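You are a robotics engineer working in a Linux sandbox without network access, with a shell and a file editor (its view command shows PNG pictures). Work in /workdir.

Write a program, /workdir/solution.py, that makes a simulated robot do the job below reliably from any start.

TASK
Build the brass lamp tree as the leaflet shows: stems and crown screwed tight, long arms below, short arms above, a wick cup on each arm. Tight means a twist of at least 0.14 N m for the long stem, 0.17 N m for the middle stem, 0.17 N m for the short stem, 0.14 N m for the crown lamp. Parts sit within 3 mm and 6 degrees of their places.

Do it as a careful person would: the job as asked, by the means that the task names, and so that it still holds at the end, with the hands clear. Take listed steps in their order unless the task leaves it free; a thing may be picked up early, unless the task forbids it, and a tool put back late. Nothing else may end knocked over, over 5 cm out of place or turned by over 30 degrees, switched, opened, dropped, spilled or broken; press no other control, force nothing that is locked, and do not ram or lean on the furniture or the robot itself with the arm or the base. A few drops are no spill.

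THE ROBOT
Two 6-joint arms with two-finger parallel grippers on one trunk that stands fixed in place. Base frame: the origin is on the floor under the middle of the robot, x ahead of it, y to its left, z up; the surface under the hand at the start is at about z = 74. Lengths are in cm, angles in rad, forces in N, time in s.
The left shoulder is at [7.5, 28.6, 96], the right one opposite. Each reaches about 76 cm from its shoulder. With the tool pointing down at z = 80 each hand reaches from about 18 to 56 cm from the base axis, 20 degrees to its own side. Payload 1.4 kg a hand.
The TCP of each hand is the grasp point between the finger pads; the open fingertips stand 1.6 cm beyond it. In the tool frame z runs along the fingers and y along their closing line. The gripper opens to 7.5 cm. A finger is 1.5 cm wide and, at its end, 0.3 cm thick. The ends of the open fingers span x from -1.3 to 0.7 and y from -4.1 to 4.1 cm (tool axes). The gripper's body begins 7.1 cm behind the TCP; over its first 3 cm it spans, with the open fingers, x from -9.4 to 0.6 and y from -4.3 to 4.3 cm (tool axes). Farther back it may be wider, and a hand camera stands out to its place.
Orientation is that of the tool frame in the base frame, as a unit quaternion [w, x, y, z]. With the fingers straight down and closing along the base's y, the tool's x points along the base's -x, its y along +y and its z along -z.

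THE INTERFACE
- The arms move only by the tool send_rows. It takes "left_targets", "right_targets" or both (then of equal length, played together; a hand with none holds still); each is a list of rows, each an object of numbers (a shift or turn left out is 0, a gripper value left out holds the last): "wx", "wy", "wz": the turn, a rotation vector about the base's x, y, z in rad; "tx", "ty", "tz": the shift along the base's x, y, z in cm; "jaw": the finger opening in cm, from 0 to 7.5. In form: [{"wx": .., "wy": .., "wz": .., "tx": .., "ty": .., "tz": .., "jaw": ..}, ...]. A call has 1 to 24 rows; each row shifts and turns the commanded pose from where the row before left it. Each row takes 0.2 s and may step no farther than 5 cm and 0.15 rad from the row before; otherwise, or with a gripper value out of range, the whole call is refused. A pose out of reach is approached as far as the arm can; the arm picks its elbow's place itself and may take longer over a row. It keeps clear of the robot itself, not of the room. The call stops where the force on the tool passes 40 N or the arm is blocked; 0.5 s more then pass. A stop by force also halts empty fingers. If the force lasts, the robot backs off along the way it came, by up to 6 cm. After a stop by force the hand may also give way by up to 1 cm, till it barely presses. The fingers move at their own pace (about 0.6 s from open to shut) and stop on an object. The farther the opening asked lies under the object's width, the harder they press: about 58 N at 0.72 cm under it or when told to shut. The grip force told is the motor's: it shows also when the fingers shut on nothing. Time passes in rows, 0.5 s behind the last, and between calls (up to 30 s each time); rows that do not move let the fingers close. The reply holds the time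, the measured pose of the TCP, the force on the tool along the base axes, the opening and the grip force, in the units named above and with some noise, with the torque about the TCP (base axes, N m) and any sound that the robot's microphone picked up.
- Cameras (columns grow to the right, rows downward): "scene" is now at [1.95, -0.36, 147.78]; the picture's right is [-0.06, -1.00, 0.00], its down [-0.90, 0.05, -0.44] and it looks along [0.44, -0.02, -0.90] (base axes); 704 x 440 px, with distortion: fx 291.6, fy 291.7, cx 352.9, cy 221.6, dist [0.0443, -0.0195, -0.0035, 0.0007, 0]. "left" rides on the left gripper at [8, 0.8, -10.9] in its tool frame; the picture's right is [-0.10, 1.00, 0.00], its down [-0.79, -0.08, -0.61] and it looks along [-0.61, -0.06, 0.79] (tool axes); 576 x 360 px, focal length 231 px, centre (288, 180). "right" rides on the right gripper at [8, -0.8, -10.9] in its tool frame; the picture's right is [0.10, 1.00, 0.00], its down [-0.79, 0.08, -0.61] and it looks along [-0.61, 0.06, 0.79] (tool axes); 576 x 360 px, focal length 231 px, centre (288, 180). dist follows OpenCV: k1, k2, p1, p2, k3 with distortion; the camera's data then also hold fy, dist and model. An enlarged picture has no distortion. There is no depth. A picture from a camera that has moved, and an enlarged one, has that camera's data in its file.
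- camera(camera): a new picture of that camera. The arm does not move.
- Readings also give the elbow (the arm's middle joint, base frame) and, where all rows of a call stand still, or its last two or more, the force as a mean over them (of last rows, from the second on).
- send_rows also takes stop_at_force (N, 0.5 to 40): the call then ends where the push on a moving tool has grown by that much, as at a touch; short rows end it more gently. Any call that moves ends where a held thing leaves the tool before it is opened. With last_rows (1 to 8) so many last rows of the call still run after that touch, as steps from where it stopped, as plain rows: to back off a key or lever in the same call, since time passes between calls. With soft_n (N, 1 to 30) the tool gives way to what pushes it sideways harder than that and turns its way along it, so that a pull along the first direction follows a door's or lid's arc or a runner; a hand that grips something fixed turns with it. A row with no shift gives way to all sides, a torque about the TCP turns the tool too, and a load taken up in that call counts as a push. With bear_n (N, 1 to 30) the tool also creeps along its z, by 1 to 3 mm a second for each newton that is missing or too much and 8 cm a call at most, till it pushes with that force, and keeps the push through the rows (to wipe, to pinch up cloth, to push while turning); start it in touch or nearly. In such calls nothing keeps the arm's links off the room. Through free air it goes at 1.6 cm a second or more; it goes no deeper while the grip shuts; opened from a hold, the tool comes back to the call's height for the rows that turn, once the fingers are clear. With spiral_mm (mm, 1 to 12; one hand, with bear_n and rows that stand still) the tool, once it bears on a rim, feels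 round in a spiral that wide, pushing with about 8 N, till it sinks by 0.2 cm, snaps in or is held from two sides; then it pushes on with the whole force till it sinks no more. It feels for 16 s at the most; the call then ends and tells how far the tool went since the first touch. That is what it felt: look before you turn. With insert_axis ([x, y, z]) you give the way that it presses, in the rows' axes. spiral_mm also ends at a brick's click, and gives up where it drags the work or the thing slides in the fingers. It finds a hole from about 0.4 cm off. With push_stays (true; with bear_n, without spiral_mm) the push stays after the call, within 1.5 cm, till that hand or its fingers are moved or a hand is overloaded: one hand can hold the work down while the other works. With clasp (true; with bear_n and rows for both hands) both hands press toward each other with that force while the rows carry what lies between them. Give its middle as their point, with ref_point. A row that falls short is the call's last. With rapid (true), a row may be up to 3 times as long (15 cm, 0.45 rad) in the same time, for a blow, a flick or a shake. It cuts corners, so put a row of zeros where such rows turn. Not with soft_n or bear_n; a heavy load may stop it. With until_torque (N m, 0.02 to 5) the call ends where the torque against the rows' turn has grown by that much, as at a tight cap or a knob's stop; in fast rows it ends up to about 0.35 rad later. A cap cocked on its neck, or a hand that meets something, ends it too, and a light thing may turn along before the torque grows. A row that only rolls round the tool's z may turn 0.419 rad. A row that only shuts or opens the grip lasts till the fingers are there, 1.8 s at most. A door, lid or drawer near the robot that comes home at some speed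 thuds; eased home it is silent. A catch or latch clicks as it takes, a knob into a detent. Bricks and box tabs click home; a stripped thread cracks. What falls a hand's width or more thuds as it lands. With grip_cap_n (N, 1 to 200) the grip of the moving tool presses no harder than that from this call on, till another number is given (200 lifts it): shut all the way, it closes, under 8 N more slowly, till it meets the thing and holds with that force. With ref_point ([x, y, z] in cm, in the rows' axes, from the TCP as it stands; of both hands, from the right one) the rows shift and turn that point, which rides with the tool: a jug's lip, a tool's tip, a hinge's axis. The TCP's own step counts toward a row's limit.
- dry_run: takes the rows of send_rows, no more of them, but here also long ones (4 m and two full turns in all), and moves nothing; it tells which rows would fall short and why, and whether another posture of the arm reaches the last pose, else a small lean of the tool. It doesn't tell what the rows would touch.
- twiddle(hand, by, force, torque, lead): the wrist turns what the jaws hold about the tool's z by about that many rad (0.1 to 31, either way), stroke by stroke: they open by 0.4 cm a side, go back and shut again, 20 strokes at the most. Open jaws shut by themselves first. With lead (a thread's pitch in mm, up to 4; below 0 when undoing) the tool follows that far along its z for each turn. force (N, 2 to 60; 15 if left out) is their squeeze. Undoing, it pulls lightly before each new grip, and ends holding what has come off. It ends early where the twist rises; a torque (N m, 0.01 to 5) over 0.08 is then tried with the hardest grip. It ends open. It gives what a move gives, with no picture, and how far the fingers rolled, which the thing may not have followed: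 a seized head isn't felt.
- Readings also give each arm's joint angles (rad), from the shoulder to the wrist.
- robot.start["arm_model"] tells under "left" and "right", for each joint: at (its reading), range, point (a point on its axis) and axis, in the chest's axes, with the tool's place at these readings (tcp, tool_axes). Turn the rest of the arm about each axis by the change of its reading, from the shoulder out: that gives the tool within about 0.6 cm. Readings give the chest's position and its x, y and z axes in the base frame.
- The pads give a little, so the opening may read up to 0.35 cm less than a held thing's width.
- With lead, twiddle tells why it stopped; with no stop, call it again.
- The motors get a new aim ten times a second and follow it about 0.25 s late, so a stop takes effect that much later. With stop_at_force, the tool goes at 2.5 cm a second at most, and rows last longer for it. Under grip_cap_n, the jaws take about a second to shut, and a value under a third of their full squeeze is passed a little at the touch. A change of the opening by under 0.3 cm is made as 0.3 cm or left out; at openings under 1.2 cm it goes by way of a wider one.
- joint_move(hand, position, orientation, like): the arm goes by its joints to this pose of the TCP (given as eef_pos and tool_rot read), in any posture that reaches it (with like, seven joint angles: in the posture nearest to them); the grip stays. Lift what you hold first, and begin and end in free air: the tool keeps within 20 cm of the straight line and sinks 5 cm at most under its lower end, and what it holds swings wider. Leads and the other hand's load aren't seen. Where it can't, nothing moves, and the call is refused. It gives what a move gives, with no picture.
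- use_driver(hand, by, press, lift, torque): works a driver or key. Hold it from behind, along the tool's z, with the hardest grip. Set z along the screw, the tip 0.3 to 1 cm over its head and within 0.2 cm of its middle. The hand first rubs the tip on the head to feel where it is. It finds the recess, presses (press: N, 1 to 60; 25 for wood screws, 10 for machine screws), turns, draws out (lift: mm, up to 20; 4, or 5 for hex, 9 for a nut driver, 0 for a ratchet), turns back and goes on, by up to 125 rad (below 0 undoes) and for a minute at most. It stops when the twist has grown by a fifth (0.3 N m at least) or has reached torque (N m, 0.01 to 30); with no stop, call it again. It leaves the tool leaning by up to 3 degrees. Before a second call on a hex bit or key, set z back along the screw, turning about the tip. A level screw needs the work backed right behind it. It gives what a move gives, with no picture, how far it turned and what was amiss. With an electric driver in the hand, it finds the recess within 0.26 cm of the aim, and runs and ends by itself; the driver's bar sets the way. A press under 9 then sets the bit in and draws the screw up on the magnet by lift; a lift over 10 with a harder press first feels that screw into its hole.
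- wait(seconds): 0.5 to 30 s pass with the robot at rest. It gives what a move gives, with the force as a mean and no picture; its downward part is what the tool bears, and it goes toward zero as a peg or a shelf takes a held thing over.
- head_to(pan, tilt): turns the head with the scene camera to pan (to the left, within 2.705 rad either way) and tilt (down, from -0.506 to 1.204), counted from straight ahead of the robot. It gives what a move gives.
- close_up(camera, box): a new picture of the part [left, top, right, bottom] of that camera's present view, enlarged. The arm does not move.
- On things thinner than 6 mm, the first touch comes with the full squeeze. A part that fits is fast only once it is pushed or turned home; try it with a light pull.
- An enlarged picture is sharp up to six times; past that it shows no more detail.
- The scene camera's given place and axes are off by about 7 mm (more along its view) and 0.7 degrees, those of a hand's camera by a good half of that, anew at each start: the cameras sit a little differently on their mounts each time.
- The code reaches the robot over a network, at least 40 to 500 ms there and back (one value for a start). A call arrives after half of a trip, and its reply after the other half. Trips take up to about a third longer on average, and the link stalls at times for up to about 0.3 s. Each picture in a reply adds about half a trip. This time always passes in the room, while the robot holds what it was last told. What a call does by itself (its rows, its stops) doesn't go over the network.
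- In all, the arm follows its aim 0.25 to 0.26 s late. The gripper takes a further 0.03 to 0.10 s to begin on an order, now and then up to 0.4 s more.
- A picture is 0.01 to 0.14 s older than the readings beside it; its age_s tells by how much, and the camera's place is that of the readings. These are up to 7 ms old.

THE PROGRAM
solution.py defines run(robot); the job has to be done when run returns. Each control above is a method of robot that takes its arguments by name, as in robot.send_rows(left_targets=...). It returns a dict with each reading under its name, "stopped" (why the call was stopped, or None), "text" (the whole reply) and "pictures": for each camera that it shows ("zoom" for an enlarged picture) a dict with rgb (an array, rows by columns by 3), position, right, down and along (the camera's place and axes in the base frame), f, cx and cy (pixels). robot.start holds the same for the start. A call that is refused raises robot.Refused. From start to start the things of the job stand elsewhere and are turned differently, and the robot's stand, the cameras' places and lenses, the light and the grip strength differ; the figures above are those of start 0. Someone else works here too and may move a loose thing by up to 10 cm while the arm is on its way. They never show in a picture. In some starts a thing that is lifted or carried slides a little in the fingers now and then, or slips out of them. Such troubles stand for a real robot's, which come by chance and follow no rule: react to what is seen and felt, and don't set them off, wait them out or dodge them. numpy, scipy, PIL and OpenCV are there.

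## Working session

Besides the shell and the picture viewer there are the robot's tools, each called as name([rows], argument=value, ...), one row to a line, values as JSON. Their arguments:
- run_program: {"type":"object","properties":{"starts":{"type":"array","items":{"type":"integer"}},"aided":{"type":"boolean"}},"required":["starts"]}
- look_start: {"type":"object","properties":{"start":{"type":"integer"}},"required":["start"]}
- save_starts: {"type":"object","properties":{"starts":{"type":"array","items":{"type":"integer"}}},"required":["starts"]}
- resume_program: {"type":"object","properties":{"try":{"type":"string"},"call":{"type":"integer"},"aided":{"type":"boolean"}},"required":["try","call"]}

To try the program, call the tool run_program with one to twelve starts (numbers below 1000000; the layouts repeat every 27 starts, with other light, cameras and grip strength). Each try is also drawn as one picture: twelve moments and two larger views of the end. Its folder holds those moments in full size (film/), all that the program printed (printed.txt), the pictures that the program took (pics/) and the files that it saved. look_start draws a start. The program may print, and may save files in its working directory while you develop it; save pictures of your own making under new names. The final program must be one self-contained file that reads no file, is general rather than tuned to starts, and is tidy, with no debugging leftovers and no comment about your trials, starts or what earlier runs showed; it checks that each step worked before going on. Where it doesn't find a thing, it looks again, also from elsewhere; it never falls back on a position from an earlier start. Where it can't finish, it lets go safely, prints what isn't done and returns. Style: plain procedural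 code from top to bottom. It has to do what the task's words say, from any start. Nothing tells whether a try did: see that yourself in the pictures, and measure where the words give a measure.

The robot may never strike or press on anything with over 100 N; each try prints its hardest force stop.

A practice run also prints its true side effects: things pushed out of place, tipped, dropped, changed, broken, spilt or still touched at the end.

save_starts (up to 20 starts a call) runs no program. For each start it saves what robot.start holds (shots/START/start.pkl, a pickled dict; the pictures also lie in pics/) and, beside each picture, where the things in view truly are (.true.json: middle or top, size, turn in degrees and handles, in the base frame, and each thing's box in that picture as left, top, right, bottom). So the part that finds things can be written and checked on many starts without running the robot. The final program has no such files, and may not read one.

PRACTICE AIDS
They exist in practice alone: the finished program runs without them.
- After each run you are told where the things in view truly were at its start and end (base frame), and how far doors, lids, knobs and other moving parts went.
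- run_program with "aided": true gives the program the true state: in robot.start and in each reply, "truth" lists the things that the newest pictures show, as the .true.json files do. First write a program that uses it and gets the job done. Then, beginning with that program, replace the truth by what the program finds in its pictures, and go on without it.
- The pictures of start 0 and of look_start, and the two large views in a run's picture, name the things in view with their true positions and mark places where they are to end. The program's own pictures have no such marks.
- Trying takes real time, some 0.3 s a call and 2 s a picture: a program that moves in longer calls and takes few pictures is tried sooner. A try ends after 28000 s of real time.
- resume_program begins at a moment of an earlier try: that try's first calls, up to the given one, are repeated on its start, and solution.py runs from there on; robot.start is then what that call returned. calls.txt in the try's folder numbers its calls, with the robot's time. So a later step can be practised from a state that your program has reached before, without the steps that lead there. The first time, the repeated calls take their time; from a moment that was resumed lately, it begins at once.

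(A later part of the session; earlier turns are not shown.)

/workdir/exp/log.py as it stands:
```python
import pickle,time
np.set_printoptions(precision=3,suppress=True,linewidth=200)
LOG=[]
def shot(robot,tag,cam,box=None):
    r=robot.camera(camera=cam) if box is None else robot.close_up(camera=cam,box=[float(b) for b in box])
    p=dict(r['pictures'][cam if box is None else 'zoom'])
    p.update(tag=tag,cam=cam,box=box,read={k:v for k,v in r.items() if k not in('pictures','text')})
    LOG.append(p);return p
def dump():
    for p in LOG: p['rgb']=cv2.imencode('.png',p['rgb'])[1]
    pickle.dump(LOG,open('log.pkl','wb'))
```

View /workdir/pics/m.png

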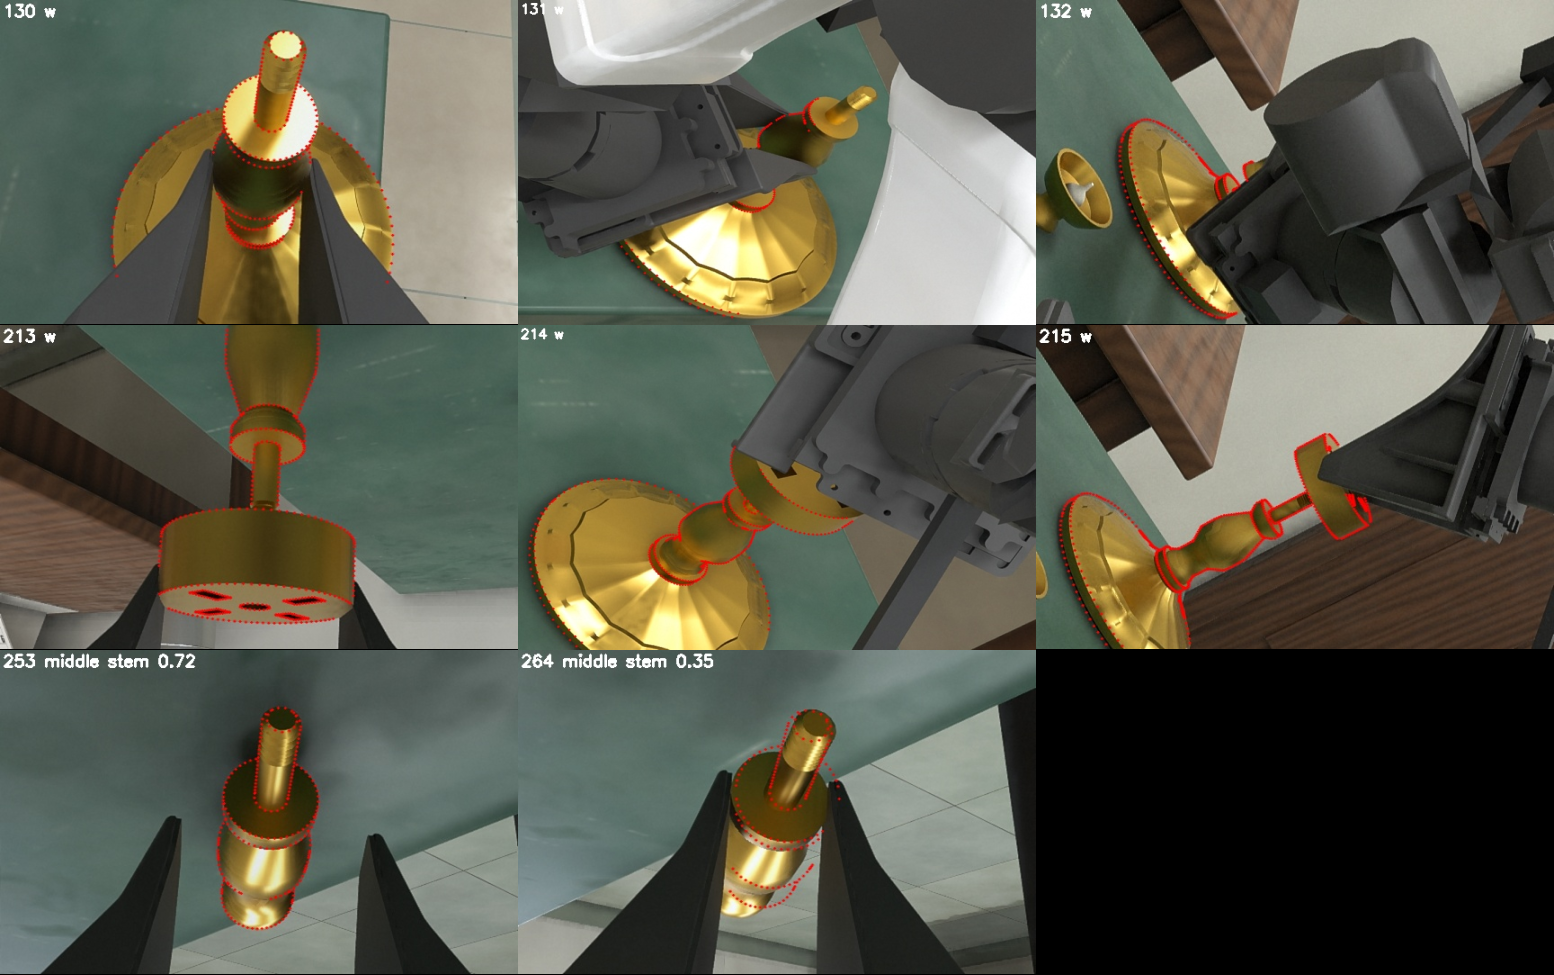

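```bash
cd /workdir && wc -l src/* exp/*.py tools/* && cat build.sh && cat src/10_base.py src/20_solids.py src/30_shapes.py
```

```text
   101 src/10_base.py
   149 src/20_solids.py
   116 src/30_shapes.py
   110 src/35_arms.py
   244 src/40_fit.py
   253 src/50_find.py
   170 src/60_motion.py
   205 src/65_look.py
   235 src/70_plan.py
    79 src/75_setup.py
   168 src/80_skills.py
    68 src/90_main.py
    68 exp/dbg.py
     8 exp/dog.py
    22 exp/e1.py
    16 exp/e2.py
    29 exp/e3.py
    63 exp/e4.py
    35 exp/e5.py
    31 exp/e6.py
    17 exp/e7.py
    13 exp/e8.py
     8 exp/e9.py
   103 exp/kin.py
    11 exp/log.py
    15 tools/cache.py
    19 tools/data.py
    45 tools/det.py
     2 tools/detall.sh
    30 tools/dev.py
    38 tools/dry.py
    15 tools/dry_more.py
     3 tools/dryall.sh
    11 tools/ed.py
    42 tools/fitshapes.py
    27 tools/fitshapes_head.py
    32 tools/kinerr.py
    55 tools/kinfit.py
     6 tools/layouts.py
    18 tools/mock.py
    25 tools/plot.py
    28 tools/shapefit.py
    11 tools/truths.py
    11 tools/v.py
    58 tools/wire.py
  2813 total
cd /workdir
if [ -n "$1" ]; then cat src/[0-9]*.py exp/dog.py exp/log.py exp/dbg.py "$@" > solution.py
else cat src/[0-9]*.py | grep -v '# DEV$' | python -c "import sys;print(sys.stdin.read().rstrip())" > solution.py; fi
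python -m py_compile solution.py
import os

os.environ.setdefault("OPENBLAS_NUM_THREADS", "1")

import cv2
import numpy as np
from scipy.interpolate import CubicSpline
from scipy.sparse.csgraph import dijkstra
from scipy.spatial.distance import cdist
from scipy.spatial.transform import Rotation

cv2.setNumThreads(1)

TABLE = 74.0
SIDE = {"left": 1, "right": -1}
OTHER = {"left": "right", "right": "left"}
UP = np.array([0.0, 0.0, 1.0])
RANDOM = np.random.default_rng(0)


# ---------------------------------------------------------------- poses (4 x 4, or stacks of them)

def rot(vector):
    return cv2.Rodrigues(np.array(vector, float))[0]


def rotvec(R):
    return Rotation.from_matrix(R).as_rotvec()


def pose(R=None, at=(0, 0, 0)):
    R, at = np.eye(3) if R is None else R, np.asarray(at, float)
    T = np.zeros(np.broadcast_shapes(R.shape[:-2], at.shape[:-1]) + (4, 4))
    T[..., :3, :3], T[..., :3, 3], T[..., 3, 3] = R, at, 1
    return T


def shift(x, y, z):
    return pose(at=np.stack(np.broadcast_arrays(x, y, z), -1))


def turn(axis, angle):
    """A turn about x, y or z (axis 0, 1 or 2)."""
    i, j = (axis + 1) % 3, (axis + 2) % 3
    T = np.zeros(np.shape(angle) + (4, 4))
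    T[..., axis, axis] = T[..., 3, 3] = 1
    T[..., i, i] = T[..., j, j] = np.cos(angle)
    T[..., j, i] = np.sin(angle)
    T[..., i, j] = -T[..., j, i]
    return T


def inverse(T):
    R = np.swapaxes(T[..., :3, :3], -1, -2)
    return pose(R, -(R @ T[..., :3, 3:])[..., 0])


def apply(T, points):
    if T.ndim == 2:
        return np.asarray(points) @ T[:3, :3].T + T[:3, 3]
    return np.asarray(points) @ np.swapaxes(T[..., :3, :3], -1, -2) + T[..., None, :3, 3]


def moved(T, by):
    T = T.copy()
    T[..., :3, 3] += by
    return T


def nudged(T, step):
    """T shifted by step[:3] and turned about its own origin by step[3:]."""
    return pose(rot(step[3:]) @ T[:3, :3], T[:3, 3] + step[:3])


def difference(T, origin):
    """The step that nudges origin to T."""
    return np.r_[T[:3, 3] - origin[:3, 3], rotvec(T[:3, :3] @ origin[:3, :3].T)]


def norm(v):
    return np.sqrt(np.einsum("...i,...i", v, v))


def unit(v):
    v = np.asarray(v, float)
    return v / (norm(v)[..., None] + 1e-12)


def angle_between(a, b):
    return np.arccos(np.clip(np.sum(unit(a) * unit(b), -1), -1, 1))


def swing(a, b):
    """The least rotation that takes direction a to direction b."""
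    return rot(unit(np.cross(a, b)) * angle_between(a, b))


def wrap(angle, period=2 * np.pi):
    return (angle + period / 2) % period - period / 2


# ---------------------------------------------------------------- solids: outlines, edges and distances

def outline_normals(outline):
    """Side vectors and outward normals of a closed outline."""
    sides = np.roll(outline, -1, 0) - outline
    sense = np.sign(np.sum(outline[:, 0] * sides[:, 1] - outline[:, 1] * sides[:, 0]))
    return sides, unit(sense * np.c_[sides[:, 1], -sides[:, 0]])


def fractions(length, spacing):
    count = max(1, int(round(length / spacing)))
    return (np.arange(count) + 0.5) / count


def edge_rows(points, tangent, normal_a, normal_b):
    return np.hstack(np.broadcast_arrays(points, tangent, normal_a, normal_b))


def lathe(profile, at=(0, 0, 0), spacing=0.14):
    """A turned solid; its profile (radius, height) runs from the axis round to the axis."""
    profile = np.array(profile, float)
    sides, normals = outline_normals(profile)
    edges, flanks = [], []
    for i, (r, z) in enumerate(profile):
        if r > 0:
            a = 2 * np.pi * fractions(2 * np.pi * r, spacing * max(1, r / 2))
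            out = np.c_[np.cos(a), np.sin(a), 0 * a]
            faces = [n[0] * out + n[1] * UP for n in (normals[i - 1], normals[i])]
            edges.append(edge_rows(r * out + z * UP + at, np.cross(UP, out), *faces))
        if abs(normals[i, 0]) > 0.05 and r + sides[i, 0] / 2 > 0:
            flanks += [np.r_[profile[i] + f * sides[i], normals[i]] for f in fractions(norm(sides[i]), spacing)]
    radius = profile[:, 0].max()
    rings = apply(turn(2, np.arange(20) * np.pi / 10), np.insert(profile, 1, 0, 1)).swapaxes(0, 1) + at
    return {"outline": profile, "at": np.array(at, float), "edges": np.vstack(edges), "flanks": np.array(flanks),
            "slices": np.hstack([rings[:-1], rings[1:]])[sides[:-1, 1] > 0],
            "box": np.array([[-radius, -radius, profile[:, 1].min()], [radius, radius, profile[:, 1].max()]]) + at}


def plate(outline, y_from, y_to, spacing=0.14):
    """A flat solid with the outline (x, z) between two values of y."""
    outline = np.array(outline, float)
    corners, sides, normals = (np.insert(a, 1, 0, 1) for a in (outline, *outline_normals(outline)))
    across = np.array([0.0, 1.0, 0.0])
    edges = []
    for i, corner in enumerate(corners):
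        along = corner + fractions(norm(sides[i]), spacing)[:, None] * sides[i]
        edges.append(edge_rows(along + y_from * across, unit(sides[i]), normals[i], -across))
        edges.append(edge_rows(along + y_to * across, unit(sides[i]), normals[i], across))
        ys = y_from + (y_to - y_from) * fractions(y_to - y_from, spacing)
        edges.append(edge_rows(corner + ys[:, None] * across, across, normals[i - 1], normals[i]))
    ys = np.linspace(y_from, y_to, int((y_to - y_from) / 0.2) + 2)
    return {"outline": outline, "edges": np.vstack(edges), "slices": corners + ys[:, None, None] * across,
            "box": np.array([corners.min(0) + y_from * across, corners.max(0) + y_to * across])}


def block(xs, ys, zs, spacing=0.5):
    return plate([(xs[0], zs[0]), (xs[1], zs[0]), (xs[1], zs[1]), (xs[0], zs[1])], *ys, spacing)


def distance_table(solid):
    """Signed distances round a solid's outline, with the table's corner and cell size."""
    if "table" not in solid:
        outline = solid["outline"]
        cell = max(0.02, np.ptp(outline, axis=0).max() / 400)
        corner = outline.min(0) - 0.8
        inside = np.zeros(((np.ptp(outline, axis=0) + 1.6) / cell).astype(int)[::-1], np.uint8)
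        for mirror in ((1, 1), (-1, 1)) if "at" in solid else ((1, 1),):
            cv2.fillPoly(inside, [np.round((outline * mirror - corner) / cell * 16).astype(np.int32)], 1, shift=4)
        depth, gap = (cv2.distanceTransform(m, cv2.DIST_L2, 0) for m in (inside, 1 - inside))
        solid["table"] = ((gap - np.maximum(depth - 1, 0)) * np.float32(cell), corner, cell)
    return solid["table"]


def solid_distance(solid, points):
    table, corner, cell = distance_table(solid)
    x, y, z = points[..., 0], points[..., 1], points[..., 2]
    if "at" in solid:
        x, z = np.sqrt((x - solid["at"][0]) ** 2 + (y - solid["at"][1]) ** 2), z - solid["at"][2]
    u, v = (x - corner[0]) / cell + 0.5, (z - corner[1]) / cell + 0.5
    column, line = np.clip(u, 0, table.shape[1] - 1), np.clip(v, 0, table.shape[0] - 1)
    d = table[line.astype(int), column.astype(int)] + 0.9 * cell * np.sqrt((u - column) ** 2 + (v - line) ** 2)
    if "at" in solid:
        return d
    beside = np.maximum(solid["box"][0, 1] - y, y - solid["box"][1, 1])
    return np.where((d > 0) & (beside > 0), np.sqrt(d * d + beside * beside), np.maximum(d, beside))


def make_shape(solids, marks=()):
    """A rigid thing of several solids; marks are further edges on its faces."""
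    boxes = np.array([s["box"] for s in solids])
    box = np.array([boxes[:, 0].min(0), boxes[:, 1].max(0)])
    return {"solids": solids, "edges": np.vstack([s["edges"] for s in solids] + list(marks)),
            "box": box, "middle": box.mean(0), "radius": norm(box[1] - box[0]) / 2}


def shape_distance(shape, points):
    if "balls" in shape:
        return (cdist(points, shape["balls"][:, :3]) - shape["balls"][:, 3]).min(1)
    return np.min([solid_distance(s, points) for s in shape["solids"]], 0)


def skin(shape):
    """Points spread over a shape's edges, a quarter of a centimetre apart."""
    if "skin" not in shape:
        points = shape["edges"][:, :3]
        shape["skin"] = points[np.unique(np.round(points / 0.25), axis=0, return_index=True)[1]]
    return shape["skin"]


def contour(shape, eye):
    """Points on the edges that face the eye, their tangents, and outward normals (zero on creases)."""
    points, tangents, a, b = np.split(shape["edges"], 4, 1)
    sight = unit(eye - points)
    face_a, face_b = np.sum(a * sight, 1), np.sum(b * sight, 1)
    rim = face_a * face_b <= 0
    keep = rim | (np.sum(a * b, 1) < 0.7) & (np.minimum(face_a, face_b) > 0.08)
    found = [(points[keep], tangents[keep], ((a + b) * rim[:, None])[keep])]
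    for solid in shape["solids"]:
        if "at" in solid:
            e = eye - solid["at"]
            r, z, nr, nz = solid["flanks"].T
            cosine = (r - nz * (e[2] - z) / nr) / (norm(e[:2]) + 1e-9)
            r, z, nr, nz, cosine = (c[abs(cosine) < 1, None] for c in (r, z, nr, nz, cosine))
            for sense in (1, -1):
                angle = np.arctan2(e[1], e[0]) + sense * np.arccos(cosine)
                out = np.hstack([np.cos(angle), np.sin(angle), 0 * angle])
                found.append((r * out + z * UP + solid["at"], nr * UP - nz * out, nr * out + nz * UP))
    return [np.vstack(column) for column in zip(*found)]


def hidden_by(shape, points, eye, margin):
    """Which points the shape, grown by margin, hides from the eye (all in its own frame)."""
    hidden = np.zeros(len(points), bool)
    sight = eye - points + 1e-9
    if "balls" in shape:
        balls = shape["balls"][norm(shape["balls"][:, :3] - eye) > shape["balls"][:, 3] + 4]
        along = unit(sight) @ (eye - balls[:, :3]).T
        grazed = norm(eye - balls[:, :3]) ** 2 - along ** 2 < (balls[:, 3] * 1.1 + margin + 0.05) ** 2
        return np.any(grazed & (along > 0) & (along < norm(sight)[:, None] + 0.1), 1)
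    for solid in shape["solids"]:
        a, b = (solid["box"][0] - margin - points) / sight, (solid["box"][1] + margin - points) / sight
        enter, leave = np.maximum(np.minimum(a, b).max(1), 0), np.minimum(np.maximum(a, b).min(1), 1)
        i = np.flatnonzero((enter < leave) & ~hidden)
        if len(i):
            steps = enter[i, None] + (leave - enter)[i, None] * np.linspace(0.02, 0.98, 20) ** 1.3
            hidden[i] = solid_distance(solid, points[i, None] + steps[..., None] * sight[i, None]).min(1) < margin
    return hidden


# ---------------------------------------------------------------- the kit, in cm

def turned(*profile):
    return make_shape([lathe([(0, profile[0][1]), *profile, (0, profile[-1][1])])])


def slot_marks(T, length=0.49, width=0.275):
    """The edges of a slot's mouth round the origin of T, in a face that looks along its z."""
    corners = apply(T, [(-length, -width, 0), (length, -width, 0), (length, width, 0), (-length, width, 0)])
    return [edge_rows(corner + fractions(norm(side), 0.1)[:, None] * side, unit(side), T[:3, 2],
                      np.cross(T[:3, 2], unit(side))) for corner, side in zip(corners, np.roll(corners, -1, 0) - corners)]


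def hub_shape(radius, slots, bore=0.425):
    """A disc with a bore and with slots that run right through it."""
    mouths = [turn(2, 2 * np.pi * k / slots) @ shift(SLOT_RADIUS, 0, 0) @ face
              for k in range(slots) for face in (shift(0, 0, HUB_HEIGHT), turn(0, np.pi))]
    return make_shape([lathe([(bore, 0), (radius, 0), (radius, HUB_HEIGHT), (bore, HUB_HEIGHT)])],
                      [mark for mouth in mouths for mark in slot_marks(mouth)])


def arm_shape(reach, under, over, half=0.25, tab=0.46, deep=1.72, disc=0.85, pin=0.295, top=1.85):
    """A flat S with a tab that points down under the origin, and a pin that points up at x = reach."""
    def curve(points):
        run = np.r_[0, np.cumsum(norm(np.diff(points, axis=0)))]
        return CubicSpline(run, points)(np.linspace(0, run[-1], int(reach * 4)))

    root = [(-tab, 0.9), (-tab, 0.17 - deep), (0.12 - tab, -deep), (tab - 0.12, -deep), (tab, 0.17 - deep), (tab, 0),
            (under[0][0], 0)]
    holder = [(0, disc - 0.45), (0.42, disc - 0.45), (0.75, disc - 0.22), (0.75, disc), (pin, disc), (pin, top - 0.1),
              (pin - 0.1, top), (0, top)]
    return make_shape([plate([*root, *curve(under), *curve(over)], -half, half), lathe(holder, (reach, 0, 0), 0.1)])


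def rack_shape(pitch=4.2):
    marks = [m for k in range(-3, 4) for m in slot_marks(shift(4.5 - RAIL / 2, k * pitch, 3.2), 0.5, 0.3)]
    return make_shape([plate([(-4.5, 0), (4.5, 0), (4.5, 3.2), (4.5 - RAIL, 3.2), (4.5 - RAIL, BOARD), (-4.5, BOARD)],
                             -14, 14, 0.3)], marks)


def peg_board_shape(pitch=5.5, peg=0.32):
    pegs = [lathe([(0, BOARD), (peg, BOARD), (peg, 2), (0, 2)], (0, k * pitch, 0)) for k in (-1, 0, 1)]
    return make_shape([block((-3, 3), (-8.5, 8.5), (0, BOARD), 0.3), *pegs])


KIT = {"foot": 1, "long stem": 1, "middle stem": 1, "short stem": 1, "four-slot hub": 1, "three-slot hub": 1,
       "long arm": 4, "short arm": 3, "crown": 1, "cup": 7}
WEIGHTS = {"foot": 12, "long stem": 2.0, "middle stem": 1.5, "short stem": 1.0, "four-slot hub": 2.5, "three-slot hub": 2.2,
           "long arm": 0.4, "short arm": 0.3, "crown": 1.0, "cup": 0.3}
TWISTS = {"long stem": 0.14, "middle stem": 0.17, "short stem": 0.17, "crown": 0.14}
ARM_REACH = {"long arm": 7.4, "short arm": 4.6}
SLOTS = {"four-slot hub": 4, "three-slot hub": 3}
SLOT_RADIUS, HUB_HEIGHT, TAB, STUD, HOLDER = 1.7, 1.8, 1.72, 0.98, 0.85
RAIL, BOARD = 1.75, 0.8
RAIL_SHAPE = make_shape([block((4.5 - RAIL, 4.5), (-14, 14), (0, 3.2))])
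SHAPES = {
    "foot": turned((5.8, 0), (6, 0.22), (6, 0.8), (5.55, 1.2), (4.3, 1.7), (2.0, 2.7), (1.29, 3.27), (1.29, 3.8),
                   (0.37, 3.8), (0.37, 4.63), (0.28, 4.77)),
    "long stem": turned((1.04, 0), (1.04, 0.33), (0.87, 0.67), (0.88, 1.7), (1.38, 2.56), (1.39, 3.3), (1.35, 3.88),
                        (0.78, 5.5), (1.08, 5.93), (1.08, 6.4), (0.38, 6.4), (0.38, 9.03), (0.29, 9.17)),
    "middle stem": turned((1.04, 0), (1.04, 0.33), (0.87, 0.67), (0.87, 1.65), (1.16, 2.35), (1.18, 2.84), (1.16, 3.33),
                          (0.78, 4.5), (1.08, 4.93), (1.08, 5.4), (0.38, 5.4), (0.38, 8.03), (0.29, 8.17)),
    "short stem": turned((1.04, 0), (1.04, 0.33), (0.87, 0.67), (0.87, 1.37), (0.97, 2.3), (0.78, 2.7), (1.08, 3.13),
                         (1.08, 3.6), (0.38, 3.6), (0.38, 4.43), (0.29, 4.57)),
    "four-slot hub": hub_shape(2.7, 4),
    "three-slot hub": hub_shape(2.5, 3),
    "long arm": arm_shape(7.4, [(0.73, 0.48), (1.27, 0.72), (1.92, 0.78), (2.8, 0.41), (3.87, -0.37), (4.8, -0.95),
                                (5.64, -1.17), (6.54, -0.99), (7.33, -0.44), (7.85, 0.13)],
                          [(6.98, 0.46), (6.43, -0.06), (5.59, -0.29), (4.53, 0.21), (3.42, 1.04), (2.5, 1.52),
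                           (1.75, 1.66), (0.79, 1.47), (-0.09, 0.93)]),
    "short arm": arm_shape(4.6, [(0.72, 0.56), (0.94, 0.75), (1.21, 0.86), (1.61, 0.68), (2.23, 0.1), (2.95, -0.56),
                                 (3.7, -0.79), (4.36, -0.59), (5.03, 0.13)],
                           [(4.26, 0.47), (3.99, 0.18), (3.7, 0.05), (3.2, 0.32), (2.53, 1.0), (1.81, 1.56),
                            (1.15, 1.7), (0.45, 1.44), (-0.09, 0.91)]),
    "crown": turned((1.05, 0), (1.05, 0.47), (0.89, 1.25), (2.14, 1.64), (2.8, 2.8), (2.61, 2.8), (2.3, 2.25),
                    (1.85, 1.95), (0.45, 1.84), (0.45, 3.3), (0.77, 3.82), (0.29, 4.41), (0.39, 4.71), (0.03, 5.55)),
    "cup": turned((1.02, 0), (1.02, 0.23), (0.69, 0.56), (0.69, 1.15), (1.4, 1.41), (1.95, 2.59), (1.8, 2.59),
                  (1.39, 1.8), (0.5, 1.8), (0.5, 2.1), (0.13, 2.51), (0.07, 2.98)),
    "rack": rack_shape(),
    "peg board": peg_board_shape(),
}

# The ways each kind may lie on a table, as degrees about its own x and then its own y.
RESTS = {"foot": [(0, 0)], "long stem": [(0, 96), (0, 0)], "middle stem": [(0, 92), (0, 0)],
         "short stem": [(0, 88), (0, 0)], "four-slot hub": [(0, 0), (0, 90)], "three-slot hub": [(0, 0), (0, 90)],
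         "long arm": [(0, 6), (90, -4), (-90, -4), (180, -2)], "short arm": [(0, 15), (90, -6), (-90, -6), (180, -2)],
         "crown": [(0, 0), (0, 57), (0, 135)], "cup": [(0, 0), (0, 68), (0, 174)], "rack": [(0, 0)],
         "peg board": [(0, 0)]}


def make_thing(kind, T):
    return {"kind": kind, "shape": SHAPES[kind], "T": T, "parent": None, "troubles": 0}


def lamp_tree():
    """The parts of the whole tree in the leaflet's order, each at its seat on the part that bears it."""
    parts = []

    def add(kind, parent, seat):
        parts.append(dict(make_thing(kind, seat), parent=parent, seat=seat, done=False))
        return parts[-1]

    foot = add("foot", None, np.eye(4))
    long_stem = add("long stem", foot, shift(0, 0, 3.8))
    lower_hub = add("four-slot hub", long_stem, shift(0, 0, 6.4))
    middle_stem = add("middle stem", long_stem, shift(0, 0, 6.4 + HUB_HEIGHT))
    upper_hub = add("three-slot hub", middle_stem, shift(0, 0, 5.4))
    short_stem = add("short stem", middle_stem, shift(0, 0, 5.4 + HUB_HEIGHT))
    arms = [add(kind, hub, turn(2, 2 * np.pi * k / KIT[kind]) @ shift(SLOT_RADIUS, 0, HUB_HEIGHT))
            for kind, hub in (("long arm", lower_hub), ("short arm", upper_hub)) for k in range(KIT[kind])]
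    add("crown", short_stem, shift(0, 0, 3.6))
    for arm in arms:
        add("cup", arm, shift(ARM_REACH[arm["kind"]], 0, HOLDER))
    return parts
```

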